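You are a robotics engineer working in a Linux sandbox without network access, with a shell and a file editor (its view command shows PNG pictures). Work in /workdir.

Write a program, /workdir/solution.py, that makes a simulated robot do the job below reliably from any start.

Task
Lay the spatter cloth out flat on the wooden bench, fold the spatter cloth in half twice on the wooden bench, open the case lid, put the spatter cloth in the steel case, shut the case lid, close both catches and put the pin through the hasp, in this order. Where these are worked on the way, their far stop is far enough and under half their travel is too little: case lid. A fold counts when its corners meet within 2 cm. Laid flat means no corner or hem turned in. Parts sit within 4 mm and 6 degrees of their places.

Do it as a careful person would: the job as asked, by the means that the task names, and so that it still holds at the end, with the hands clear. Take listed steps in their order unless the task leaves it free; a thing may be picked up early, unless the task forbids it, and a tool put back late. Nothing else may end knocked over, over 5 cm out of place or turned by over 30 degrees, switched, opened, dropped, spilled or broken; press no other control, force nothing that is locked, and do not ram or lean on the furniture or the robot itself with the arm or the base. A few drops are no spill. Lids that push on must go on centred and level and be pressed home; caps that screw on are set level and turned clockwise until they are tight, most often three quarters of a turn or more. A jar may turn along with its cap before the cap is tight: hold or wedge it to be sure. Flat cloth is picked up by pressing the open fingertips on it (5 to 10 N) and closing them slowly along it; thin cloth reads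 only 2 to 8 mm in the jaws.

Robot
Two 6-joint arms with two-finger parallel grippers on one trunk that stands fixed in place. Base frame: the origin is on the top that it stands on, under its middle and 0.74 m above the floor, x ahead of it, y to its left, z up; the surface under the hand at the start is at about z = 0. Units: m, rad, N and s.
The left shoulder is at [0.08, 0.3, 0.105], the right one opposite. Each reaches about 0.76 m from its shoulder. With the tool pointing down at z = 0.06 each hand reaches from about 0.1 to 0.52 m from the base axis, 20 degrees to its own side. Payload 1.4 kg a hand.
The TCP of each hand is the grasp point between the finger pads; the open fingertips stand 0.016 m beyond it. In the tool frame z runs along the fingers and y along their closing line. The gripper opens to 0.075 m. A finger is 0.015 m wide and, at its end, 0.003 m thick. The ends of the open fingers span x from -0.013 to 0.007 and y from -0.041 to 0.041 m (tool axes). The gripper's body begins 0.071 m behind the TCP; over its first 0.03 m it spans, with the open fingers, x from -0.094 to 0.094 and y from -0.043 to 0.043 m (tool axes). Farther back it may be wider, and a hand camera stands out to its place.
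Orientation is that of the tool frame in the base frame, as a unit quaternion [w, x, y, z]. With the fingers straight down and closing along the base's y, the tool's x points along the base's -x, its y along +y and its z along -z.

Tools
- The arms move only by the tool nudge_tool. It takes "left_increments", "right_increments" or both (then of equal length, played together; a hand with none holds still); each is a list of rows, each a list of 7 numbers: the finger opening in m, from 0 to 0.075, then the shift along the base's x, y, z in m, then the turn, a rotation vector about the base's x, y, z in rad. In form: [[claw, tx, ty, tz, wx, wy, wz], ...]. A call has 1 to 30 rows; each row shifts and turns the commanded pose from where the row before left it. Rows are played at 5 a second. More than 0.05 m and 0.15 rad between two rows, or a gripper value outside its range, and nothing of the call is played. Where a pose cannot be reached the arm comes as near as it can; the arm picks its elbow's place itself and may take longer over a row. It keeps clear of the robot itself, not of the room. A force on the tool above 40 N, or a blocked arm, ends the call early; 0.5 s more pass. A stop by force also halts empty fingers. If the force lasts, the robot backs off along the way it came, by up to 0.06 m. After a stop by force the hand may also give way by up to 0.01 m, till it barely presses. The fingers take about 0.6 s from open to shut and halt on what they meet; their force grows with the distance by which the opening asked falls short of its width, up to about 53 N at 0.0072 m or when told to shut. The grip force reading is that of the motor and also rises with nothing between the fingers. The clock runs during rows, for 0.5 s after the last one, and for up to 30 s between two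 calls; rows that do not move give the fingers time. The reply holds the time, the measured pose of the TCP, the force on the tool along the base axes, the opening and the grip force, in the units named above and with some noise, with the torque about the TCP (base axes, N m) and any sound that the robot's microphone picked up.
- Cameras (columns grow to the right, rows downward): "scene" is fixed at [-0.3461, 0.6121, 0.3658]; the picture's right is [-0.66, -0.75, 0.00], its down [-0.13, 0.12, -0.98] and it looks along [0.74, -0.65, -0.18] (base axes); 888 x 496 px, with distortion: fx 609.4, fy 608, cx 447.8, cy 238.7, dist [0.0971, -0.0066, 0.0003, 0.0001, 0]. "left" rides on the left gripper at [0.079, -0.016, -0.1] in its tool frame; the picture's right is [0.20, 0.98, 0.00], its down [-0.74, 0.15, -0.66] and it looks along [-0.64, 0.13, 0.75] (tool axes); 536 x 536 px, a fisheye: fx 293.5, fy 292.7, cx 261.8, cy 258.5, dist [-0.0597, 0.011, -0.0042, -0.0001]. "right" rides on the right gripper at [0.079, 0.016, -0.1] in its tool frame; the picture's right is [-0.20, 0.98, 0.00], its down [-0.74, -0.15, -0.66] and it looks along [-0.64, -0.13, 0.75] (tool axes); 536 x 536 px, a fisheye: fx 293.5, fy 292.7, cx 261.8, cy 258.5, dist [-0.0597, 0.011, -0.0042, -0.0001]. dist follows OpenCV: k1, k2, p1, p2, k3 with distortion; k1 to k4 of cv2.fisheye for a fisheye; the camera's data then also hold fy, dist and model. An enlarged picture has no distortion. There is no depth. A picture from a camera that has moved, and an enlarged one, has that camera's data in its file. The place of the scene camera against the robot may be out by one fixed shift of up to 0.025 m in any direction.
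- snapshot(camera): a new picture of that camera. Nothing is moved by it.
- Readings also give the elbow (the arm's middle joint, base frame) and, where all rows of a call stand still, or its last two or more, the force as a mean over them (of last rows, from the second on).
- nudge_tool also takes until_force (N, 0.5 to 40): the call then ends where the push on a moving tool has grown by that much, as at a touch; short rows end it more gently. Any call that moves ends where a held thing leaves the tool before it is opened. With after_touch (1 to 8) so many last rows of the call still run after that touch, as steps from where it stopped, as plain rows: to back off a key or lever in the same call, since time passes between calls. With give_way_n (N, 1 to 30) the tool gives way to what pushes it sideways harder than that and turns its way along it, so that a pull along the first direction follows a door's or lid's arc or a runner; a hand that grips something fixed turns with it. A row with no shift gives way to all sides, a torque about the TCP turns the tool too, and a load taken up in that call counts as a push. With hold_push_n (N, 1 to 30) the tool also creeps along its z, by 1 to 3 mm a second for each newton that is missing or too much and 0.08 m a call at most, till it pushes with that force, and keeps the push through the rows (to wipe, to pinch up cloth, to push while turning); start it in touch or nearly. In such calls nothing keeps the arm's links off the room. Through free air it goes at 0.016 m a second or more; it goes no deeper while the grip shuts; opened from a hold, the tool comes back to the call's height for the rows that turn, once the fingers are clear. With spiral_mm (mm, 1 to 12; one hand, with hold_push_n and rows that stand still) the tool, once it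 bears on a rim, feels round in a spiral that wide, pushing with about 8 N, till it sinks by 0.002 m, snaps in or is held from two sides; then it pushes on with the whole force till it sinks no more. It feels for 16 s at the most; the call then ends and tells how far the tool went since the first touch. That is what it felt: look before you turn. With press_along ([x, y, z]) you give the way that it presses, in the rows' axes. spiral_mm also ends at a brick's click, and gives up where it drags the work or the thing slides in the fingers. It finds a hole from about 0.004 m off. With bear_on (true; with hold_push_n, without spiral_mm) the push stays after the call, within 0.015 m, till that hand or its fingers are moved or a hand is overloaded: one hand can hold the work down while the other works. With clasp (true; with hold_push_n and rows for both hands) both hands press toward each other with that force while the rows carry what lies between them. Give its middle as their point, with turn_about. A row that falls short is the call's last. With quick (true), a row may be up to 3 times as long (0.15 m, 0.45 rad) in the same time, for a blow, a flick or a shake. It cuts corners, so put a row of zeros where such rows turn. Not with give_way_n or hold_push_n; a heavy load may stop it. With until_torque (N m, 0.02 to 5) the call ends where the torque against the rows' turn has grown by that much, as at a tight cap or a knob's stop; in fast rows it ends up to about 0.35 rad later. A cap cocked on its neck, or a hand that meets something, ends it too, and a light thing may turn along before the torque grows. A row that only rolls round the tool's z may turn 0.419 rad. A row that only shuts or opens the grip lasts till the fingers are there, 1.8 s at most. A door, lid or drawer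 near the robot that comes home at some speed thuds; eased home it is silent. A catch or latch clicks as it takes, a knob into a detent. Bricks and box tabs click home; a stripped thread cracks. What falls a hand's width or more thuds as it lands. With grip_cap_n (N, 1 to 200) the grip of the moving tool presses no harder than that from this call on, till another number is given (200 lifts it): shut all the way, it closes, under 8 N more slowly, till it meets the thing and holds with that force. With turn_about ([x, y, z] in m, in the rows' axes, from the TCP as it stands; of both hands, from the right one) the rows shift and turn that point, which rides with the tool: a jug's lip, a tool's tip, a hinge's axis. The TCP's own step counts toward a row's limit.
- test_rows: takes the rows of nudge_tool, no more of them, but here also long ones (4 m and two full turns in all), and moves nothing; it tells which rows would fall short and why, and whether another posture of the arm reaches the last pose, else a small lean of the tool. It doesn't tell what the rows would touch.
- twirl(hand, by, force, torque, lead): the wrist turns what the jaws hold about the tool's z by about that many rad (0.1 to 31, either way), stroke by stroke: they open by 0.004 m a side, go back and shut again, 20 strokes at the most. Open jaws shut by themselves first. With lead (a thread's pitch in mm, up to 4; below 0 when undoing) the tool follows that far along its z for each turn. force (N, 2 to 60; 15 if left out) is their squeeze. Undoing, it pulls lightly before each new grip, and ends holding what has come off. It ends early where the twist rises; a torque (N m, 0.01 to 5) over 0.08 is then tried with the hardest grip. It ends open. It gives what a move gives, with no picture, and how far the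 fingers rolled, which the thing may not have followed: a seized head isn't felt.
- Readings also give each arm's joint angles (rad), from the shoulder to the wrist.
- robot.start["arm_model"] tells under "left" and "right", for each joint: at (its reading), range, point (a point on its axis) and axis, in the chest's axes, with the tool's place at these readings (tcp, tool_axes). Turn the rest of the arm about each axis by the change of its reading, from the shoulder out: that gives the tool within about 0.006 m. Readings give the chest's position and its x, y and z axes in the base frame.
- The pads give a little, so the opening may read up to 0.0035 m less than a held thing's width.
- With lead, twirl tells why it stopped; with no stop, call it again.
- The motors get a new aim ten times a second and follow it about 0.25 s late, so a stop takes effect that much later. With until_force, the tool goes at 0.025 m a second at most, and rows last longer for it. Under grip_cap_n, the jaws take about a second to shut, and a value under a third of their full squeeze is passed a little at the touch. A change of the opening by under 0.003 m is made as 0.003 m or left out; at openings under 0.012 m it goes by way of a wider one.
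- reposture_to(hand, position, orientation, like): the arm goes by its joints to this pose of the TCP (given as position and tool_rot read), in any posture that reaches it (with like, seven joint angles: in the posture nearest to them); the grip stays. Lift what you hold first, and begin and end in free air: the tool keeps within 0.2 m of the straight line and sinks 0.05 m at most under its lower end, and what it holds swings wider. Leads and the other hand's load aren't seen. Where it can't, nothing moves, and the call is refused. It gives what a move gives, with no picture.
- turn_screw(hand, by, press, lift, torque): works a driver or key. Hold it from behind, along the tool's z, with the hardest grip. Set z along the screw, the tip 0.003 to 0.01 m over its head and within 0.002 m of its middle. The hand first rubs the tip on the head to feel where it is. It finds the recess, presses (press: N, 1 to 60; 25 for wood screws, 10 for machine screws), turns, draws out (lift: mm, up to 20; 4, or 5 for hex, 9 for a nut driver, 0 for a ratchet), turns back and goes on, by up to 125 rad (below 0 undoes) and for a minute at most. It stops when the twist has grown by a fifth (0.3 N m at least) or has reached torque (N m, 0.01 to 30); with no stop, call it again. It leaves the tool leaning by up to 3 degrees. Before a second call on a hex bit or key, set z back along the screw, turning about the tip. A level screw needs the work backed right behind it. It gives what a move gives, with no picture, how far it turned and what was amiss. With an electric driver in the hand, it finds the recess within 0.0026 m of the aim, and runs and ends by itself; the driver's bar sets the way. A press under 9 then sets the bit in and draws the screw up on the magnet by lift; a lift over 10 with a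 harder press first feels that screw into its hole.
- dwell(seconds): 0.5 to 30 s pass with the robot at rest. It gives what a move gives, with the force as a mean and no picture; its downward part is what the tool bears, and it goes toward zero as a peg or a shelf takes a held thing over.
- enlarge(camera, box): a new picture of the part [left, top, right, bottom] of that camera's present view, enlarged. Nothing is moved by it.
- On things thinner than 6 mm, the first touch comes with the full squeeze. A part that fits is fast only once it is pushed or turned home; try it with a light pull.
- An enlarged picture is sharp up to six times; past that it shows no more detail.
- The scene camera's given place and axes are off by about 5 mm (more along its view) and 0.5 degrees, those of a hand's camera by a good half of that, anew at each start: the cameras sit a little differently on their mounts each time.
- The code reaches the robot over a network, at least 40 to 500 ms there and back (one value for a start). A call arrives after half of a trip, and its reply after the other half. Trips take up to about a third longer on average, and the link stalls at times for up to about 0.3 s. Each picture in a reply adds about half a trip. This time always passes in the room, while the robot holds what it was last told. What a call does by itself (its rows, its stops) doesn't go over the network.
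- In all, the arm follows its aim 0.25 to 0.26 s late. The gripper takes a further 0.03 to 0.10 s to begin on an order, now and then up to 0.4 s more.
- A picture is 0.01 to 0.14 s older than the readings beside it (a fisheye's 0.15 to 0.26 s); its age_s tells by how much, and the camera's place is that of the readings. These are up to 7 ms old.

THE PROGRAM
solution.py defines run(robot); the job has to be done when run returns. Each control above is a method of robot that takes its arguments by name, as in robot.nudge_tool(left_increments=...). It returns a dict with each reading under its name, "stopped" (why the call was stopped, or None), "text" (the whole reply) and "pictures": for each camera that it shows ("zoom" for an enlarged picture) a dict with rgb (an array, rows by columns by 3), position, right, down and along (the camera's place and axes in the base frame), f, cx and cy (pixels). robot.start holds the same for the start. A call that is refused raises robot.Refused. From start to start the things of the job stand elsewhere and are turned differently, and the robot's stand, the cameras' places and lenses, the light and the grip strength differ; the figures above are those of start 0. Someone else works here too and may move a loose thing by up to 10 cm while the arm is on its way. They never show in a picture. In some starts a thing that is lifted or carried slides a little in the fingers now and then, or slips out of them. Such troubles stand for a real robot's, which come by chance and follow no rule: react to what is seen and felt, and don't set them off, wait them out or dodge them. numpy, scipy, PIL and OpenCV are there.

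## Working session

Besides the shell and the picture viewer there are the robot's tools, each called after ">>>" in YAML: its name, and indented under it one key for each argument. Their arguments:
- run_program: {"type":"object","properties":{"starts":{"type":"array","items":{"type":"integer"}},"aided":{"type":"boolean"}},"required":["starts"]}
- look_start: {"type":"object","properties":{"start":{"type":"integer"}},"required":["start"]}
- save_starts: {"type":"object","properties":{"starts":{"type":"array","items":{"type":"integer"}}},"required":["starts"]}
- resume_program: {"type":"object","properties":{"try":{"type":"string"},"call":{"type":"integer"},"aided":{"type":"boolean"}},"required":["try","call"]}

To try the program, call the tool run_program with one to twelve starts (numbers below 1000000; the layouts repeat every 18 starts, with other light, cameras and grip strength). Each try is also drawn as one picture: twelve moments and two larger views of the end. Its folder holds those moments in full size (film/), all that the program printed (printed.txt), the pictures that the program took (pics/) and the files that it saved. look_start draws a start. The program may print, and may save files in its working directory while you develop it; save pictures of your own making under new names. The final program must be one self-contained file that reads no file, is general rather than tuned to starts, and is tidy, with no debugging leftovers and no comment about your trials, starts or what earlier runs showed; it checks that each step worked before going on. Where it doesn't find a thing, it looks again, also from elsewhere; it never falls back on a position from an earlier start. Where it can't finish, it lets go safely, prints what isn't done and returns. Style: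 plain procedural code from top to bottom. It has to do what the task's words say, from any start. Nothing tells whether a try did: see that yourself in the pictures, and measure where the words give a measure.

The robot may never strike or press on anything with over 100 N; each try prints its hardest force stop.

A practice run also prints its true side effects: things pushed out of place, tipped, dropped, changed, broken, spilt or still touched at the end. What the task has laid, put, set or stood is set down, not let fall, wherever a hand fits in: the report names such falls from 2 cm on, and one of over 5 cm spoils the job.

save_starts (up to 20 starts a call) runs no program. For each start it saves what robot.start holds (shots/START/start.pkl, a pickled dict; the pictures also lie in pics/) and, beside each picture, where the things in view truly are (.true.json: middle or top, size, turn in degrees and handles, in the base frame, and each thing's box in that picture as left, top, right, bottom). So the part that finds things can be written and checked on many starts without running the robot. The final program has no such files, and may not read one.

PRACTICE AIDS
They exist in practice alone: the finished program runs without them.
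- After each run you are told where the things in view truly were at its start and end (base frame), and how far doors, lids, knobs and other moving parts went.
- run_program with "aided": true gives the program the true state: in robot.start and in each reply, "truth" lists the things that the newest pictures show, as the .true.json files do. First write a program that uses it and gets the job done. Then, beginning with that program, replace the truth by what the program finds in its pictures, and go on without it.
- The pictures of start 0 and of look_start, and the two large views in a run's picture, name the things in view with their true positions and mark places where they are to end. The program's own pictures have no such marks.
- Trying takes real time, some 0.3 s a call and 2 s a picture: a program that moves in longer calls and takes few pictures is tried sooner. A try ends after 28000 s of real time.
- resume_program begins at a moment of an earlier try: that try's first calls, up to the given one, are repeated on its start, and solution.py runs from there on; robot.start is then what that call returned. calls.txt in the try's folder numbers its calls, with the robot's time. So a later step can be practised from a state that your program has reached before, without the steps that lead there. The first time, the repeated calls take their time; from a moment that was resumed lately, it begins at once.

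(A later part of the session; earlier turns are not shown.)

```bash
cd /workdir; cat src/d_hold.py; cat src/f_flat.py
```

```text
# ---------------------------------------------------------------- taking and carrying

HOVER = 0.06
RELEASE = 0.029  # from this height the pinched pleat springs open as it lands


def heading(v):
    return np.arctan2(v[..., 1], v[..., 0])


def level(angle):
    """The level unit vector with this heading."""
    return np.stack([np.cos(angle), np.sin(angle), 0 * angle], -1)


def wrap(angle, period=2 * np.pi):
    return (angle + period / 2) % period - period / 2


def strain(hand, q, grip, want=0.015, **room):
    """A cost that is nil where the arm has room in its joints and round it, and passes 1 where it has too little."""
    return (np.maximum(0.16 - joint_room(q), 0) / 0.09) ** 4 + (
        np.maximum(want - clearance(hand, q, grip, **room), 0) / (want - 0.004)) ** 4


def stance(hand, point, closing, grip, tilt=0.0, toward=(0, 0, 0), camera=(0, 0, 0), **room):
    """The best tool axes for a pinch at a point along the heading `closing`, and their cost.

    The fingertips are level, or by `tilt` the one ahead is higher. If they can, they point down and so far `toward`,
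    and the hand's camera stands out to the side `camera`."""
    yaw, lean = (a.ravel() for a in np.meshgrid(closing + np.radians(np.arange(0, 360, 5)), np.arange(-0.75, 0.8, 0.05)))
    R = hand_axes(yaw, lean)
    cost = size(R[..., 2] * [1, 1, 0] - toward) ** 2 + 8 * wrap(yaw + np.pi / 2 - closing, np.pi) ** 2
    cost += size(np.array(camera)) * (R[..., 0] @ camera < 0)
    R, cost = spin(tilt * level(closing - np.pi / 2)) @ R[cost < 2], cost[cost < 2]
    for rise in (0, HOVER):
        q = joints_at(hand, point + rise * UP, R)
        cost = cost + strain(hand, q, grip, **room) + 0.015 * np.nan_to_num((q[:, 4:] ** 2).sum(1))
    return R[np.argmin(cost)], cost.min()


def stances(points, closings, grip, tilt, cameras_out=0):
    """The tool axes for hands that pinch at the same time and keep clear of each other, and the greater cost."""
    axes, costs, other = {}, {}, False
    for hand in ("left", "right", "left"):
        across = points[OTHER[hand]] - points[hand]
        toward = unit(across) * max(0, 6 * (0.205 - size(across)))
        axes[hand], costs[hand] = stance(hand, points[hand], closings[hand], grip, tilt, toward, -cameras_out * unit(across), other=other)
        other = joints_at(hand, points[hand] + HOVER / 2 * UP, axes[hand])
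    return axes, max(costs.values())


def hover(hand, point, R, opening):
    if not travel(hand, joints_at(hand, point + HOVER * UP, R), grip=opening):
        raise Failed(f"the {hand} arm was kept from its place")


def bear_down(points, push):
    """From above them, set the fingertips on these points and press."""
    follow({hand: line(hand, point + 0.012 * UP) for hand, point in points.items()}, 0.02)
    settle({hand: point + 0.009 * UP for hand, point in points.items()}, 0.002)
    shift(points, -0.012 * UP)
    play({hand: [[S.grip[hand], 0, 0, 0, 0, 0, 0]] * 5 for hand in points}, hold_push_n=push, press_along=[0, 0, -1])


def pinch(points, scoop=0 * UP, push=7):
    """From above it, press the open fingertips on the cloth and close them along it. True if cloth is then held.

    With `scoop`, the way into the cloth, the finger ahead stays and the other brings it the top layer alone."""
    bear_down(points, push)
    for hand in points: look(hand)  # dev
    for _ in range(3):
        steps = np.arange(0, max(map(width, points)) - 0.003, 0.004)[::-1]
        rows = [[opening, *(0.002 * scoop), 0, 0, 0] for opening in steps] + [[0] * 7]
        if not play(dict.fromkeys(points, rows), hold_push_n=push, press_along=[0, 0, -1]):
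            break
    S.held.update({hand: tip_pose(hand)[1] for hand in points})
    ease(points, 0.015)
    for hand in points: look(hand); note("pinched", hand, width(hand))  # dev
    return all(map(holds, points))


def holds(hand):
    return width(hand) > 0.00025


def ease(hands, height, within=0.006):
    """Take the push off the bench."""
    aims = {hand: tip_pose(hand)[0] * [1, 1, 0] + height * UP for hand in hands}
    shift(hands, (0.012 + height) * UP)
    settle(aims, within)


def plan_carry(hand, route, beside):
    """Joint readings that take the fingertips along a route, the jaws kept square to the cloth as the arm allows."""
    start, R = tip_pose(hand)
    points = through([start, *route], 6)
    turning = Rotation.from_matrix(S.held[hand] @ R.T).as_rotvec()
    wishes = spin(np.linspace(0, 1, len(points))[:, None] * turning) @ R
    path = [joints(hand)]
    for k, (point, wish) in enumerate(zip(points[1:], wishes[1:]), 1):
        hem, other = np.cross(wish[:, 1], UP), beside is not None and beside[k]
        for spread in (0.4, 0.12, 0.03):
            tries = spin(np.linspace(0, spread, 120)[:, None] * S.random.normal(size=(120, 3))) @ R
            q = joints_at(hand, point, tries)
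            cost = 0.6 * angle_between(tries, wish) ** 2 + 2 * size(hem @ (tries - wish)) ** 2 + 0.2 * size(q - path[-1]) ** 2
            best = np.argmin(np.nan_to_num(cost + strain(hand, q, 0, 0.02, other=other), nan=1e9))
            R = tries[best]
        path.append(q[best])


def carry(routes, step=0.02, **options):
    """Take the hands along their routes, turning them to the axes in S.held."""
    paths = {}
    for hand in ("left", "right", "left") if len(routes) > 1 else routes:
        paths[hand] = plan_carry(hand, routes[hand], paths.get(OTHER[hand]))
    for hand, path in paths.items():  # dev
        note("carry", hand, "room", joint_room(path).min(), "clear", clearance(hand, path, 0, other=paths.get(OTHER[hand], False)).min(), "jump", abs(np.diff(path, axis=0)).max(), "z", forward(hand, path[-1])[1][:, 2].round(2), "y", forward(hand, path[-1])[1][:, 1].round(2))  # dev
    return follow({hand: through(path, 4) for hand, path in paths.items()}, step, **options)


def turn_held(hands, angle):
    S.held.update({hand: turn(2, wrap(angle)) @ S.held[hand] for hand in hands})


def between_hands():
    return tip_pose("right")[0] - tip_pose("left")[0]


def abreast(x, y, z, span):
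    """Places for the two hands side by side about a point of the bench's frame."""
    return {hand: at_bench(x, y + SIDE[hand] * span / 2, z) for hand in SIDE}


def stretch(most):
    """Move the hands apart till the cloth between them is taut. Returns how far apart they then are."""
    way = unit(between_hands())
    while size(between_hands()) < most:
        stopped = play({hand: [[0, *(-0.003 * SIDE[hand] * way), 0, 0, 0], [0] * 7, [0] * 7] for hand in SIDE})
        pull = np.subtract(S.reply["left_force"], S.reply["right_force"]) @ way / 2
        note("span", size(between_hands()), "pull", pull)  # dev
        if stopped or pull > 3:
            break
    return size(between_hands())


def let_go(hands, opening=0.06):
    """Open the fingers where they are and lift them clear."""
    fingers(hands, [0.012, opening / 2, opening, opening])
    carry({hand: [tip_pose(hand)[0] + 0.07 * UP] for hand in hands})


def put_down():
    """Lower what the hands hold till it rests on something, and let go of it."""
    for hand in SIDE:
        if S.grip[hand] == 0 and holds(hand):
            shift([hand], -max(tip_pose(hand)[0][2] - 0.02, 0.001) * UP, 0.02, until_force=8)
    for hand in SIDE:
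        fingers([hand], [max(S.grip[hand], 0.04)] * 2, grip_cap_n=200)
        if tip_pose(hand)[0][2] < 0.15:
            shift([hand], 0.07 * UP)


@contextlib.contextmanager
def another_try():
    """If the steps within fail, put down what is held and go on."""
    try:
        yield
    except Failed:
        note("FAILED", traceback.format_exc()[-400:])  # dev
        put_down()


# ---------------------------------------------------------------- sliding the cloth on the bench

LANE = -0.33  # the middle line of the free bench, in the bench's frame


def out_from_robot(x):
    """The case frame's x for a place so far ahead of the robot."""
    return x - S.bench[0]


def away():
    return level(S.bench[2])


def plan_stroke(hand, start, end, shun=(0, 0, 0), other=False):
    """How the shut fingertips best slide from start to end, the hand leaning away from the direction `shun`.

    Returns the cost, the joint readings above the start, and those along the way."""
    share = np.array([0, 0, 0.33, 0.67, 1, 1])
    points = start + share[:, None] * (end - start) + np.array([HOVER, 0, 0, 0, 0, HOVER])[:, None] * UP
    best = np.zeros(5)
    for spread in (1, 0.4, 0.15):
        tries = best + np.linspace(0, spread, 150)[:, None] ** 0.5 * S.random.normal(size=(150, 5)) * [0.5, 0.3, 0.35, 0.2, 1.2]
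        lean, swing = (tries[:, [k]] + tries[:, [k + 1]] * (share - 0.5) for k in (0, 2))
        R = hand_axes(heading(points - arm_base(hand)), lean) @ turn(0, swing) @ turn(2, tries[:, 4:])
        q = joints_at(hand, points, R)
        cost = 2 + 2 * R[..., 2, 2] - 0.7 * R[..., 2] @ shun + 0.25 * (R[..., 0] @ unit(end - start)) ** 2
        cost = cost.mean(1) + strain(hand, q, 0, other=other).max(1) + 0.01 * tries[:, 4] ** 2
        best, path = tries[np.argmin(cost)], q[np.argmin(cost)]
    return SimpleNamespace(hand=hand, cost=cost.min(), above=path[0], whole=path, path=path[1:-1], start=start, end=end)


def set_on(stroke, push, from_outside=0.0):
    """Press the shut fingertips on the start of a stroke, coming in low from `from_outside` ahead of it."""
    hand, ahead = stroke.hand, from_outside * unit(stroke.end - stroke.start)
    R = true_tool(hand, stroke.above, S.errors[hand])[1]
    hover(hand, stroke.start + ahead, R, 0)
    bench = 0
    if from_outside:
        bear_down({hand: stroke.start + ahead}, 3)
        bench = min(tip_pose(hand)[0][2], 0.007)
        ease([hand], bench + 0.012, 0.002)
    bear_down({hand: stroke.start + bench * UP}, push)


def slide(strokes, push):
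    """Run the strokes, and go on by what the soft arms have stayed behind."""
    pressing = dict(hold_push_n=push, press_along=[0, 0, -1])
    if not follow({s.hand: through(s.path, 6) for s in strokes}, 0.012, **pressing):
        lags = {s.hand: (s.end - tip_pose(s.hand)[0]) * [1, 1, 0] for s in strokes}
        play({hand: [[0, *unit(lag) * np.clip(size(lag) - 0.01, 0, 0.04) / 4, 0, 0, 0]] * 4 for hand, lag in lags.items()}, **pressing)


def lift_off(hands):
    shift(hands, 0.09 * UP, 0.04)


def drag(moves, from_outside=0.0):
    """Press the cloth and slide it, with both hands at once if they can. moves: for each hand, start and end."""
    strokes, other = {}, False
    for hand in ("left", "right", "left") if len(moves) > 1 else moves:
        strokes[hand] = plan_stroke(hand, *moves[hand], other=other)
        other = strokes[hand].whole
    turns = [list(strokes.values())]
    if max(stroke.cost for stroke in turns[0]) > 3:
        turns = [[min((plan_stroke(hand, *move) for hand in SIDE), key=lambda stroke: stroke.cost)] for move in moves.values()]
    for strokes in turns:
        note("drag", *(x for s in strokes for x in (s.hand, s.cost, in_bench(s.start), in_bench(s.end))))  # dev
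        if max(stroke.cost for stroke in strokes) <= 3:
            if len(strokes) == 1:
                park(OTHER[strokes[0].hand])
            for stroke in strokes[::-1]:
                set_on(stroke, 6, from_outside)
            slide(strokes, 6)
            lift_off([stroke.hand for stroke in strokes])


def turn_cloth(middle, to, angle, push=5):
    """Press the open fingertips on the middle of the cloth, and turn it as they slide it to another place."""
    share = np.linspace(0, 1, 25)
    points = middle + share[:, None] * (to - middle)
    R = hand_axes(heading(middle - arm_base("right")) + np.linspace(-0.8, 0.8, 9)[:, None] + (share - 0.5) * angle)
    paths = joints_at("right", points, R)
    costs = strain("right", paths, OPEN).max(1) + 0.01 * abs(paths[..., 5]).max(1)
    note("turn", angle, costs.min())  # dev
    if not costs.min() < 3:
        return drag({"right": (middle, to)})
    hover("right", middle + 0.02 * UP, R[np.argmin(costs), 0], OPEN)
    bear_down({"right": middle + 0.003 * UP}, push)
    follow({"right": paths[np.argmin(costs)]}, 0.012, hold_push_n=push, press_along=[0, 0, -1])
    lift_off(["right"])


def near_edge(hand):
    """The bench frame's x from which on a hand can pinch a corner at its side of the lane."""
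    for x in out_from_robot(np.arange(0.15, 0.26, 0.01)):
        point = grip_place(hand, at_bench(x, LANE + SIDE[hand] * CLOTH / 2), S.bench[2])
        if stance(hand, point, S.bench[2], BITE + GAP, other=False)[1] < 0.15:
            break
    return x


def push_back(corners):
    """Slide corners that lie too near the robot away from it. True if there were any."""
    short = {hand: S.near[hand] - in_bench(corner)[0] for hand, corner in corners.items()}
    if max(short.values()) < 0.01:
        return False
    starts = {hand: corner * [1, 1, 0] + 0.062 * away() + 0.03 * SIDE[hand] * np.cross(away(), UP)
              for hand, corner in corners.items() if short[hand] > -0.01}
    drag({hand: (start, start + (max(short.values()) + 0.012) * away()) for hand, start in starts.items()})
    return True


# ---------------------------------------------------------------- taking a hem and laying it down

INSET = 0.018  # from a corner to the grip, along the hem
BITE, GAP = 0.038, 0.012  # from the hem to the finger on the cloth, and to the finger on the bench
TUCK = 0.031  # how far the hem springs out from the fingertips when they open
HANG = 0.273  # how far the cloth hangs below them


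def grip_place(hand, corner, way):
    """Where a hand pinches a corner, closing along the heading `way` into the cloth."""
    return corner * [1, 1, 0] + (BITE - GAP) / 2 * level(way) + INSET * level(way - SIDE[hand] * np.pi / 2)


def is_bare(view, point):
    spots = square(point, 0.01)[None]
    return sample(view, wooden(view) * unhidden(view), spots).mean() > 0.7


def take_corners(ends, tilt=0.0, scoop=False):
    """Pinch two corners, each across its own hem as far as the arms allow. True if both are held."""
    square_on = heading(into_cloth({hand: end["point"] for hand, end in ends.items()}))
    for share in (1, 0.6, 0.3, 0):
        ways = {hand: square_on + share * wrap(heading(end["inward"]) + SIDE[hand] * np.pi / 4 - square_on)
                for hand, end in ends.items()}
        points = {hand: grip_place(hand, end["point"], ways[hand]) for hand, end in ends.items()}
        axes, cost = stances(points, ways, BITE + GAP, tilt)
        if cost < 2:
            break
    note("take", cost, share, wrap(ways["left"] - square_on), wrap(ways["right"] - square_on))  # dev
    if cost > 4:
        return False
    for hand in ("right", "left"):
        hover(hand, points[hand], axes[hand], BITE + GAP)
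    for hand, end in ends.items():
        view = look(hand)
        seen = corner_near(view, end["point"], end["inward"])
        if seen is not None:
            points[hand] = grip_place(hand, seen[0], ways[hand])
        elif is_bare(view, end["point"] + 0.03 * end["inward"]):
            return False
    if not pinch(points, scoop * level(square_on)):
        let_go(SIDE)
        return False
    for hand in SIDE:
        turn_held([hand], S.bench[2] - ways[hand])
    return True


def hang(x):
    """Lift the held hem over the lane and draw it taut. Returns the places at x on the bench for the hands."""
    span = min(size(between_hands()), 0.26) - 0.01
    places = abreast(max(x, out_from_robot(0.31)), LANE, HANG + 0.03, span)
    carry({hand: [(tip_pose(hand)[0] + place) / 2 + 0.04 * UP, place] for hand, place in places.items()}, step=0.025)
    if all(map(holds, SIDE)):
        span = stretch(0.266) - 0.004
    scene()  # dev
    return abreast(x, LANE, 0, span)


def draw(places, way, path, within=0.002, **options):
    """Take the hands through steps (ahead, height) from their places on the bench, and settle them at the last."""
    routes = {hand: [place + ahead * way + z * UP for ahead, z in path] for hand, place in places.items()}
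    carry(routes, **options)
    settle({hand: route[-1] for hand, route in routes.items()}, within)


def lay_sheet():
    """Hang the cloth by its held hem and lay it down toward the robot."""
    reach = out_from_robot(0.45 + 0.2 * max(S.bench[1] - 0.095, 0))
    places = hang(min(LEAFLET_X - 0.015, S.near["right"] + CLOTH, reach))
    draw(places, -away(), [(-0.02, HANG + 0.01)], 0.006)
    draw(places, -away(), [(-0.01, HANG - 0.016), (0.03, HANG - 0.04), (0.13, HANG - 0.11), (0.21, 0.072), (HANG, RELEASE)])
    let_go(SIDE)


def lay_lower_half():
    """Hang the cloth by its held hem and lay its lower half down away from the robot. Returns the start's places."""
    places = hang(min(out_from_robot(0.27), LEAFLET_X - 0.19))
    draw(places, away(), [(-0.018, HANG + 0.014)], 0.004, step=0.012)
    path = [(0.016, HANG - 0.014), (0.055, 0.235), (0.125, 0.18), (0.2, 0.1), (0.145, 0.092)]
    draw(places, away(), path, 0.006)
    return places


def swap_hems():
    """Lay the held cloth down so that its other hem lies nearest."""
    draw(lay_lower_half(), away(), [(0.1, 0.065), (0.085, RELEASE)], 0.006)
    let_go(SIDE)


# ---------------------------------------------------------------- laying the cloth flat

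def near_ends(corners, mask):
    """The cloth's near left and near right corner; where none is seen, the rim's outermost point there."""
    rim, options = rim_of(mask), {}
    for hand, side in SIDE.items():
        inward = level(S.bench[2] - side * np.pi / 4)
        outermost = dict(point=rim[np.argmin(rim @ inward)], inward=inward, doubt=4.5, rough=1, seen=False)
        options[hand] = [dict(end, cost=end["doubt"] + (end["point"] - outermost["point"]) @ inward / 0.03 - 2 * end["inward"] @ inward)
                         for end in [outermost] + [dict(corner, seen=True) for corner in corners] if end["inward"] @ inward > 0.35]
    pairs = [(left, right) for left in options["left"] for right in options["right"]]
    return dict(zip(SIDE, min(pairs, key=lambda pair: pair[0]["cost"] + pair[1]["cost"] + 9 * (
        pair[0]["inward"] @ pair[1]["inward"] < -0.7) + 20 * (size(pair[0]["point"] - pair[1]["point"]) < 0.09))))


def hems_between(corners, mask):
    """How doubtful it is that a whole hem lies straight between two corners, and these; the surest first."""
    hems, rim = [], rim_of(mask)
    for pair in itertools.permutations(corners, 2):
        ends = {hand: corner["point"] for hand, corner in zip(SIDE, pair)}
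        way = into_cloth(ends)
        askew = [wrap(heading(corner["inward"]) - heading(way) + side * np.pi / 4) for corner, side in zip(pair, (1, -1))]
        short, bulge = CLOTH - size(ends["right"] - ends["left"]), -((rim - ends["left"]) @ way).min()
        hems.append((pair[0]["doubt"] + pair[1]["doubt"] + abs(np.array(askew)).sum() / 0.3 + max(short / 0.03, -short / 0.008)
                     + bulge / 0.015, ends))
    return sorted(hems, key=lambda hem: hem[0])


def best_hem(corners, mask, just_laid):
    """By how much the cloth must turn for the hem that is best to take to face the robot; None if none is seen."""
    options = []
    for doubt, ends in hems_between(corners, mask):
        angle = wrap(S.bench[2] - heading(into_cloth(ends)))
        note("hem", doubt, angle, *map(truth_of, ends.values())) if doubt < 18 else 0  # dev
        if doubt < 14:
            options.append((doubt + 2.5 * abs(np.sin(angle)) + (0.5 if just_laid else -1.5) * np.cos(angle), angle))
    return min(options)[1] if options else None


def pull_out(ends):
    """Draw the two near corners toward the robot and apart."""
    moves = {}
    for hand, end in ends.items():
        start = end["point"] * [1, 1, 0] + (0.014 if end["seen"] and end["rough"] > 0.05 else 0.021) * end["inward"]
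        x = in_bench(start)[0]
        x = min(x, np.clip(x - 0.035, S.near[hand] + 0.015, S.near["right"] + 0.035))
        moves[hand] = start, at_bench(x, LANE + SIDE[hand] * 0.131), end["inward"]
    drag(moves, 0.03)


def is_flat(mask):
    """True if an outline is that of the whole cloth, out to each corner."""
    corners = outer_corners(mask)
    sides, diagonals = size(corners - np.roll(corners, 1, 0)), size(corners[:2] - corners[2:])
    note("flat?", spread_of(mask), sides, diagonals)  # dev
    return spread_of(mask) > 0.955 and sides.min() > 0.925 * CLOTH and diagonals.min() > 0.945 * np.sqrt(2) * CLOTH


def lane_middle():
    return at_bench(out_from_robot(0.315), LANE)


def turn_heap(views, mask):
    """Turn the heap so that a corner of it points to the near left or the near right. Returns a new survey."""
    corners = sure_corners(views)
    aim = S.bench[2] + np.pi / 4 - (heading(corners[0]["inward"]) if corners else 0)
    to_turn = 1.7 + wrap(aim - 1.7, np.pi / 2)
    for _ in range(3):
        if to_turn < 0.55:
            break
        turn_cloth(middle_of(mask), lane_middle(), min(1.15 * to_turn, 2.3))
        before, (views, mask) = mask, survey(lane_middle())
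        to_turn -= turn_between(before, mask)
        state("turned"); note("to_turn", to_turn)  # dev
    return views, mask


def take_near_corners(views, mask):
    """Draw out the two corners that lie nearest and pinch them. Returns if both are held, and if they lay clean."""
    pulls, tilts = 0, [0, 0, 0.05, -0.03, 0.05]
    while tilts:
        ends = near_ends(sure_corners(views), mask)
        span = size(ends["left"]["point"] - ends["right"]["point"])
        note("ends", span, *(x for e in ends.values() for x in (truth_of(e["point"]), e["doubt"], e["rough"])))  # dev
        clean = span > 0.27 and max(end["rough"] for end in ends.values()) < 0.07
        if not clean and pulls < 2 + (span < 0.25 or not all(end["seen"] for end in ends.values())):
            pull_out(ends)
            pulls += 1
        else:
            tilt = tilts.pop(0)
            if (len(tilts) < 2 or not push_back({hand: end["point"] for hand, end in ends.items()})) and take_corners(ends, tilt):
                return True, clean
            pulls -= not clean
        views, mask = survey(middle_of(mask))
        state("near")  # dev
    return False, False


def lay_flat():
    """Hang the cloth by two corners and lay it down, till it lies flat. Returns a survey of it."""
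    lays, turns = 0, 0
    for attempt in range(14):
        views, mask = survey(lane_middle())
        state("flat")  # dev
        if is_flat(mask):
            return views, mask
        angle = best_hem(sure_corners(views), mask, lays > 0) if attempt else None
        if angle is None and spread_of(mask) < 0.42 and not attempt % 4:
            views, mask = turn_heap(views, mask)
        elif angle is not None and 0.55 < abs(angle) < 2.5 and turns < 3:
            turn_cloth(middle_of(mask), lane_middle(), np.clip(2 * angle, -2.3, 2.3))
            lays, turns = 0, turns + 1
            continue
        turns, swap = 0, lays > 0 if angle is None else abs(angle) >= 2.5
        with another_try():
            held, clean = take_near_corners(views, mask)
            swap = lays > 1 or swap and not clean
            note("SWAP" if swap else "LAY", held, clean)  # dev
            if held:
                swap_hems() if swap else lay_sheet()
                lays = 0 if swap else lays + 1
    raise Failed("the cloth does not lie flat")
```

```bash
cd /workdir; ls runs | sed -E 's/_start.*//' | uniq -c | awk '{printf "%s(%s) ", $2, $1}'; echo; for d in runs/029_* runs/030_* runs/031_* runs/03[4-9]_* runs/04[01]_*; do echo "== $d"; grep -E "STATE (fold|strip|packet|flip|laid|f1|f2)" $d/log.txt | sed -E 's/^\[[0-9]+ t=([0-9]+)[^]]*\] (STATE )?/\1:/' | cut -c1-190; done; cat dev/v26.py; python3 -c "import mujoco" 
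```

```text
002(1) 003(1) 004(1) 005(3) 007(3) 008(12) 009(6) 010(5) 011(4) 012(4) 013(7) 014(1) 015(8) 016(12) 017(12) 018(12) 019(1) 020(12) 021(12) 022(1) 023(1) 024(1) 025(1) 026(1) 027(12) 028(12) 029(1) 030(1) 031(12) 032(12) 033(12) 034(1) 035(1) 036(1) 037(1) 038(1) 039(1) 040(1) 041(1) 042(12) 
== runs/029_start116
338:fold1 0.45 0.022 [[-0.188,-0.32,0.003],[0.113,-0.293,0.004],[0.12,-0.366,0.001],[-0.185,-0.369,0.003]] pairs mm [302.0,305.0,49.0,73.0,311.0,308.0]
400:fold2 0.19 0.043 [[-0.021,-0.299,0.032],[0.069,-0.308,0.006],[0.075,-0.38,0.001],[-0.0,-0.375,0.005]] pairs mm [94.0,75.0,83.0,72.0,129.0,96.0]
== runs/030_start109
413:fold1 0.46 0.04 [[-0.191,-0.297,0.016],[0.098,-0.318,0.005],[0.108,-0.371,0.001],[-0.192,-0.359,0.001]] pairs mm [290.0,300.0,64.0,54.0,308.0,293.0]
497:fold2 0.28 0.044 [[0.016,-0.291,0.027],[0.071,-0.345,0.009],[0.078,-0.375,0.001],[-0.088,-0.227,0.001]] pairs mm [79.0,222.0,125.0,32.0,108.0,198.0]
== runs/031_start108
274:fold1 0.51 0.019 [[-0.013,-0.178,0.001],[0.0,-0.181,0.002],[-0.008,-0.485,0.003],[-0.015,-0.482,0.001]] pairs mm [13.0,8.0,304.0,304.0,307.0,301.0]
349:fold2 0.28 0.047 [[0.003,-0.28,0.003],[-0.027,-0.288,0.007],[0.021,-0.295,0.001],[0.005,-0.28,0.001]] pairs mm [31.0,22.0,3.0,49.0,24.0,34.0]
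== runs/031_start109
== runs/031_start110
== runs/031_start111
== runs/031_start112
322:fold1 0.51 0.017 [[-0.061,-0.177,0.001],[-0.054,-0.182,0.002],[-0.06,-0.487,0.008],[-0.062,-0.479,0.005]] pairs mm [9.0,9.0,302.0,305.0,310.0,297.0]
418:fold2 0.28 0.036 [[-0.047,-0.276,0.005],[-0.061,-0.301,0.005],[-0.016,-0.316,0.001],[-0.045,-0.281,0.001]] pairs mm [29.0,45.0,7.0,48.0,51.0,26.0]
== runs/031_start115
290:fold1 0.51 0.014 [[-0.067,-0.173,0.001],[-0.066,-0.175,0.003],[-0.055,-0.479,0.002],[-0.061,-0.481,0.001]] pairs mm [3.0,6.0,308.0,304.0,306.0,306.0]
359:fold2 0.27 0.023 [[-0.07,-0.292,0.001],[-0.07,-0.292,0.005],[-0.05,-0.315,0.001],[-0.08,-0.289,0.001]] pairs mm [4.0,40.0,10.0,31.0,30.0,11.0]
== runs/031_start116
322:fold1 0.51 0.019 [[0.036,-0.181,0.001],[0.042,-0.179,0.003],[0.036,-0.486,0.002],[0.027,-0.482,0.001]] pairs mm [7.0,10.0,301.0,307.0,305.0,303.0]
394:fold2 0.3 0.055 [[-0.055,-0.229,0.001],[0.092,-0.301,0.001],[0.078,-0.288,0.001],[0.008,-0.389,0.003]] pairs mm [164.0,123.0,172.0,19.0,145.0,122.0]
== runs/031_start117
== runs/031_start118
262:fold1 0.51 0.02 [[-0.068,-0.172,0.001],[-0.056,-0.187,0.003],[-0.075,-0.493,0.003],[-0.069,-0.479,0.003]] pairs mm [19.0,15.0,307.0,307.0,321.0,292.0]
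335:fold2 0.27 0.037 [[-0.051,-0.278,0.002],[-0.061,-0.292,0.007],[-0.043,-0.296,0.001],[-0.056,-0.28,0.001]] pairs mm [18.0,21.0,5.0,19.0,20.0,14.0]
== runs/031_start120
== runs/031_start121
== runs/031_start125
== runs/034_start10
306:strip 0.52 0.014 [[-0.034,-0.182,0.001],[-0.031,-0.184,0.002],[-0.039,-0.489,0.005],[-0.042,-0.486,0.003]] pairs mm [4.0,5.0,304.0,305.0,307.0,302.0]
379:fold2 0.27 0.043 [[-0.061,-0.265,0.003],[-0.098,-0.271,0.006],[-0.037,-0.285,0.001],[-0.058,-0.267,0.001]] pairs mm [38.0,28.0,4.0,63.0,31.0,41.0]
== runs/035_start10
306:strip 0.52 0.014 [[-0.034,-0.182,0.001],[-0.031,-0.184,0.002],[-0.039,-0.489,0.005],[-0.042,-0.486,0.003]] pairs mm [4.0,5.0,304.0,305.0,307.0,302.0]
371:fold2 0.28 0.033 [[-0.09,-0.259,0.004],[-0.068,-0.273,0.014],[-0.067,-0.3,0.001],[-0.059,-0.268,0.001]] pairs mm [28.0,33.0,32.0,30.0,47.0,17.0]
== runs/036_start10
306:strip 0.52 0.014 [[-0.034,-0.182,0.001],[-0.031,-0.184,0.002],[-0.039,-0.489,0.005],[-0.042,-0.486,0.003]] pairs mm [4.0,5.0,304.0,305.0,307.0,302.0]
398:fold2 0.26 0.02 [[-0.022,-0.265,0.001],[-0.023,-0.264,0.007],[-0.009,-0.282,0.001],[-0.021,-0.27,0.001]] pairs mm [6.0,17.0,5.0,24.0,21.0,9.0]
== runs/037_start10
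306:strip 0.52 0.014 [[-0.034,-0.182,0.001],[-0.031,-0.184,0.002],[-0.039,-0.489,0.005],[-0.042,-0.486,0.003]] pairs mm [4.0,5.0,304.0,305.0,307.0,302.0]
413:fold2 0.3 0.051 [[-0.118,-0.208,0.001],[-0.019,-0.302,0.001],[-0.028,-0.301,0.002],[-0.081,-0.383,0.001]] pairs mm [137.0,98.0,179.0,9.0,129.0,102.0]
== runs/038_start10
307:strip 0.52 0.014 [[-0.034,-0.182,0.001],[-0.031,-0.184,0.002],[-0.039,-0.489,0.005],[-0.042,-0.486,0.003]] pairs mm [4.0,5.0,304.0,305.0,307.0,302.0]
411:fold2 0.27 0.026 [[-0.023,-0.293,0.002],[-0.025,-0.293,0.005],[-0.012,-0.31,0.001],[-0.027,-0.295,0.001]] pairs mm [4.0,21.0,5.0,22.0,20.0,5.0]
== runs/039_start10
306:strip 0.52 0.014 [[-0.034,-0.182,0.001],[-0.031,-0.184,0.002],[-0.039,-0.489,0.005],[-0.042,-0.486,0.003]] pairs mm [4.0,5.0,304.0,305.0,307.0,302.0]
426:fold2 0.39 0.035 [[-0.059,-0.213,0.001],[-0.058,-0.211,0.003],[-0.057,-0.454,0.005],[-0.059,-0.452,0.003]] pairs mm [3.0,3.0,239.0,243.0,241.0,241.0]
== runs/040_start10
306:strip 0.52 0.014 [[-0.034,-0.182,0.001],[-0.031,-0.184,0.002],[-0.039,-0.489,0.005],[-0.042,-0.486,0.003]] pairs mm [4.0,5.0,304.0,305.0,307.0,302.0]
426:fold2 0.28 0.026 [[-0.016,-0.251,0.002],[-0.017,-0.254,0.006],[-0.006,-0.264,0.001],[-0.02,-0.251,0.001]] pairs mm [5.0,19.0,4.0,16.0,16.0,7.0]
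== runs/041_start10
306:strip 0.52 0.014 [[-0.034,-0.182,0.001],[-0.031,-0.184,0.002],[-0.039,-0.489,0.005],[-0.042,-0.486,0.003]] pairs mm [4.0,5.0,304.0,305.0,307.0,302.0]
424:fold2 0.27 0.025 [[-0.004,-0.31,0.002],[-0.007,-0.309,0.005],[0.002,-0.324,0.001],[-0.008,-0.312,0.001]] pairs mm [4.0,16.0,5.0,18.0,15.0,5.0]
exec(open('/workdir/dev/al2.py').read()); use('b_calib','c_move','d_hold','e_see')
# tagged states: v26.py RUN TAGS(comma) COLS NMAX starts
run=int(sys.argv[1]); tags=sys.argv[2].split(','); cols=int(sys.argv[3]); nmax=int(sys.argv[4]); ims=[]; W=int(1900/cols)
ss=sys.argv[5:] or [d.split('start')[1] for d in sorted(glob.glob(f'/workdir/runs/{run:03d}_*'))]
for s in map(int,ss):
    V=load(run,s); n={t:0 for t in tags}
    for i,v in enumerate(V):
        if v.get('tag') in tags and n[v['tag']]<nmax:
            n[v['tag']]+=1
            both=[u for u in V[max(i-2,0):i+1] if u.get('hand')=='right' and u['where'][-1]=='look_over' and u['where'][-2]==v['where'][-2]]
            C=at_bench(*(np.array(v['truth']['spatter cloth']['own_corners'])-S.case0).T); m=at_bench(*(np.array(v['truth']['spatter cloth']['centre'])*[1,1,0]-S.case0))
            u=max(both,key=lambda u:sample(u,unhidden(u),square(m,.25,9)[None]).sum()-30*size(u['eye'][:2]-m[:2]))
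            h=float(os.environ.get('H',.18)); z=float(os.environ.get('Z',.004)); l=in_bench(m); g=np.linspace(h,-h,W); P=at_bench(l[0]+g[:,None],l[1]+g,z)
            im=sample(u,u['rgb'],P)[...,::-1].astype(np.uint8).copy()
            for k,c in enumerate(C):
                c2=in_bench(u['eye']+(c-u['eye'])*(z-u['eye'][2])/(c[2]-u['eye'][2])); p=(int((h-(c2[1]-l[1]))/2/h*W),int((h-(c2[0]-l[0]))/2/h*W))
                cv2.circle(im,p,2,(255,0,0),-1); cv2.putText(im,f'{k}:{c[2]*1000:.0f}',p,0,0.45,(255,0,0),1)
            lab=f"s{s} v{i} {v['tag']} top{v['truth']['spatter cloth']['top_z']}"
            cv2.putText(im,lab,(5,20),0,0.6,(0,0,0),4); cv2.putText(im,lab,(5,20),0,0.6,(255,255,255),1); ims.append(im)
mont(ims,cols,'/workdir/dev/a.png',1.0)
```

```bash
cd /workdir; python3 dev/v26.py 42 flat,near 8 8 120 14 5 | tail -1; for s in 120 14 5; do echo == $s; grep -E "\] (ends|flat\?|take |drag|LAY|SWAP)" runs/042_start$s/log.txt | sed -E 's/^\[[0-9]+ t=([0-9]+)[^]]*\] (STATE )?/\1:/' | cut -c1-170; done
```

```text
== 120
23:flat? 0.2956 [0.1833,0.0891,0.2158,0.1256] [0.2264,0.2241]
54:ends 0.1909 c0:5 2.805 0.01944 c3:4 2.255 0.01151
54:drag left 0.04617 [-0.188,-0.2657,-0.0] [-0.2375,-0.199,0.0] right 0.01444 [-0.133,-0.4234,0.0] [-0.2375,-0.461,0.0]
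109:ends 0.2971 c0:4 2.311 0.0131 c3:4 2.394 0.01148
109:take 0.02581 1 -0.06847 -0.03535
137:LAY True True
181:flat? 0.9386 [0.2609,0.294,0.2978,0.2964] [0.4035,0.4086]
181:ends 0.3032 c0:2 2.942 0.06292 c3:6 2.499 0.01246
181:drag left 0.0597 [-0.2132,-0.2104,0.0] [-0.1785,-0.2104,0.0] right 0.01495 [-0.2131,-0.4536,0.0] [-0.1784,-0.4536,0.0]
224:ends 0.3053 c0:5 2.979 0.01391 c3:4 2.865 0.01146
224:drag left 0.05936 [-0.2185,-0.2102,0.0] [-0.1785,-0.2102,0.0]
252:ends 0.2513 c0:52 4.5 1 c3:5 2.72 0.01262
252:drag left -0.06886 [-0.2702,-0.2518,0.0] [-0.2702,-0.199,0.0] right -0.09081 [-0.2488,-0.4704,-0.0] [-0.2575,-0.461,0.0]
315:ends 0.2995 c0:9 4.5 1 c3:7 2.823 0.01126
315:drag left -0.06242 [-0.2812,-0.1698,0.0] [-0.2812,-0.199,0.0] right -0.08743 [-0.2845,-0.4385,-0.0] [-0.2845,-0.461,0.0]
371:ends 0.2798 c0:5 3.59 0.1362 c3:2 4.5 1
371:drag left -0.08738 [-0.2889,-0.184,0.0] [-0.2889,-0.199,0.0] right -0.08027 [-0.2812,-0.4402,0.0] [-0.2812,-0.461,0.0]
430:ends 0.3005 c0:5 1.819 0.0176 c3:5 2.829 0.01139
430:drag left 0.02919 [-0.2385,-0.1928,0.0] [-0.1785,-0.1928,0.0] right 0.01384 [-0.2327,-0.4332,0.0] [-0.1727,-0.4332,0.0]
474:ends 0.3027 c0:4 2.614 0.01251 c3:3 3.218 0.01225
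474:take 0.0152 1 -0.06339 0.08148
498:LAY True True
538:flat? 0.9614 [0.2851,0.295,0.3,0.2993] [0.4172,0.4167]
597:flat? 0.5412 [0.1447,0.3032,0.1703,0.3093] [0.3449,0.3434]
597:ends 0.3083 c0:2 1.922 0.0131 c3:5 1.983 0.01176
597:take 0.04316 1 -0.06306 0.0199
== 14
107:flat? 0.2559 [0.1832,0.0857,0.2098,0.1243] [0.239,0.2033]
135:ends 0.1999 c0:2 4.5 1 c3:3 1.573 0.01626
135:drag left -0.08388 [-0.0722,-0.2708,0.0] [-0.1153,-0.199,0.0] right -0.02624 [-0.0705,-0.4407,-0.0] [-0.1153,-0.461,0.0]
202:ends 0.2681 c0:6 2.556 0.02301 c3:5 2.129 0.01753
202:drag left -0.1151 [-0.1041,-0.1945,0.0] [-0.1391,-0.199,0.0] right 0.1623 [-0.1215,-0.4312,-0.0] [-0.1353,-0.461,0.0]
256:ends 0.2651 c0:6 1.999 0.01839 c3:1 1.844 0.01594
256:take 0.7449 1 -0.05279 -0.06634
286:LAY True False
330:flat? 0.9467 [0.2882,0.2745,0.2964,0.3011] [0.4017,0.4181]
330:ends 0.273 c0:10 4.5 1 c3:2 2.078 0.01819
330:drag left -0.1011 [-0.1752,-0.2048,0.0] [-0.1752,-0.199,0.0] right 0.1054 [-0.1905,-0.4488,-0.0] [-0.1905,-0.461,0.0]
396:ends 0.2793 c0:13 3.964 0.08379 c3:3 4.5 1
396:drag left -0.08808 [-0.1805,-0.1954,0.0] [-0.1805,-0.199,0.0] right 0.2432 [-0.1942,-0.4492,0.0] [-0.1942,-0.461,0.0]
450:ends 0.2906 c0:4 2.531 0.06147 c3:2 4.5 1
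450:drag left 0.03472 [-0.1932,-0.1875,0.0] [-0.1932,-0.199,0.0] right 0.7781 [-0.1982,-0.4522,0.0] [-0.1982,-0.461,0.0]
516:ends 0.2958 c0:4 3.025 0.07259 c3:5 4.5 1
516:drag left 0.0187 [-0.1409,-0.2055,0.0] [-0.0622,-0.2055,0.0] right 0.0373 [-0.155,-0.441,0.0] [-0.0763,-0.441,0.0]
566:ends 0.3025 c0:4 4.5 1 c3:4 1.715 0.01651
566:drag left -0.1141 [-0.1262,-0.1848,0.0] [-0.1553,-0.199,0.0] right 0.02476 [-0.1367,-0.4568,0.0] [-0.1367,-0.461,0.0]
621:ends 0.2811 c0:3 3.074 0.09018 c3:4 1.514 0.01683
621:take 0.3547 1 0.1987 0.04242
646:SWAP True False
685:flat? 0.5151 [0.1266,0.2923,0.1672,0.2656] [0.3231,0.305]
685:ends 0.2961 c1:2 2.008 0.01706 c2:4 1.905 0.02052
685:take 0.05566 1 -0.1823 0.1255
== 5
120:flat? 0.2531 [0.1807,0.0649,0.2037,0.1354] [0.2314,0.1951]
148:ends 0.2042 c0:21 4.5 1 c3:4 2.607 0.1086
148:drag left -0.1051 [-0.0282,-0.2358,0.0] [-0.1248,-0.199,0.0] right -0.07301 [-0.0911,-0.4112,0.0] [-0.1261,-0.461,0.0]
211:ends 0.2157 c0:16 4.5 1 c3:5 1.952 0.06365
211:drag left -0.09963 [-0.0442,-0.2738,0.0] [-0.1248,-0.199,0.0] right -0.05633 [-0.1184,-0.4561,-0.0] [-0.1448,-0.461,0.0]
276:ends 0.2742 c0:4 2.923 0.185 c3:5 3.261 0.06857
276:take 3.518 0 0 0
334:ends 0.2839 c0:3 3.789 0.1025 c3:3 3.332 0.0819
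334:drag left -0.1129 [-0.1206,-0.1821,0.0] [-0.1548,-0.199,0.0] right 0.1439 [-0.1439,-0.4456,0.0] [-0.1448,-0.461,0.0]
400:ends 0.2857 c0:4 4.5 1 c3:4 2.463 0.09377
400:drag left -0.1164 [-0.1082,-0.1888,0.0] [-0.1432,-0.199,0.0] right 0.03567 [-0.1476,-0.4494,0.0] [-0.1476,-0.461,0.0]
460:ends 0.2889 c0:3 4.5 1 c3:4 2.545 0.1073
460:take 0.5077 1 0.1651 0.0162
490:LAY True False
536:flat? 0.9171 [0.2731,0.295,0.293,0.2978] [0.4137,0.4058]
536:ends 0.295 c0:11 4.5 1 c3:12 4.5 1
536:drag left -0.0992 [-0.1842,-0.1948,0.0] [-0.1842,-0.199,0.0] right 0.4125 [-0.1822,-0.4602,0.0] [-0.1822,-0.461,0.0]
597:ends 0.298 c0:12 4.5 1 c3:5 4.5 1
597:drag left -0.08992 [-0.1872,-0.1808,0.0] [-0.1872,-0.199,0.0] right 0.3687 [-0.1912,-0.4492,0.0] [-0.1912,-0.461,0.0]
659:ends 0.2942 c0:6 4.5 1 c3:9 4.5 1
659:drag left -0.09433 [-0.1792,-0.1858,0.0] [-0.1792,-0.199,0.0]
686:drag right 5.221 [-0.2062,-0.4492,0.0] [-0.2062,-0.461,0.0]
```

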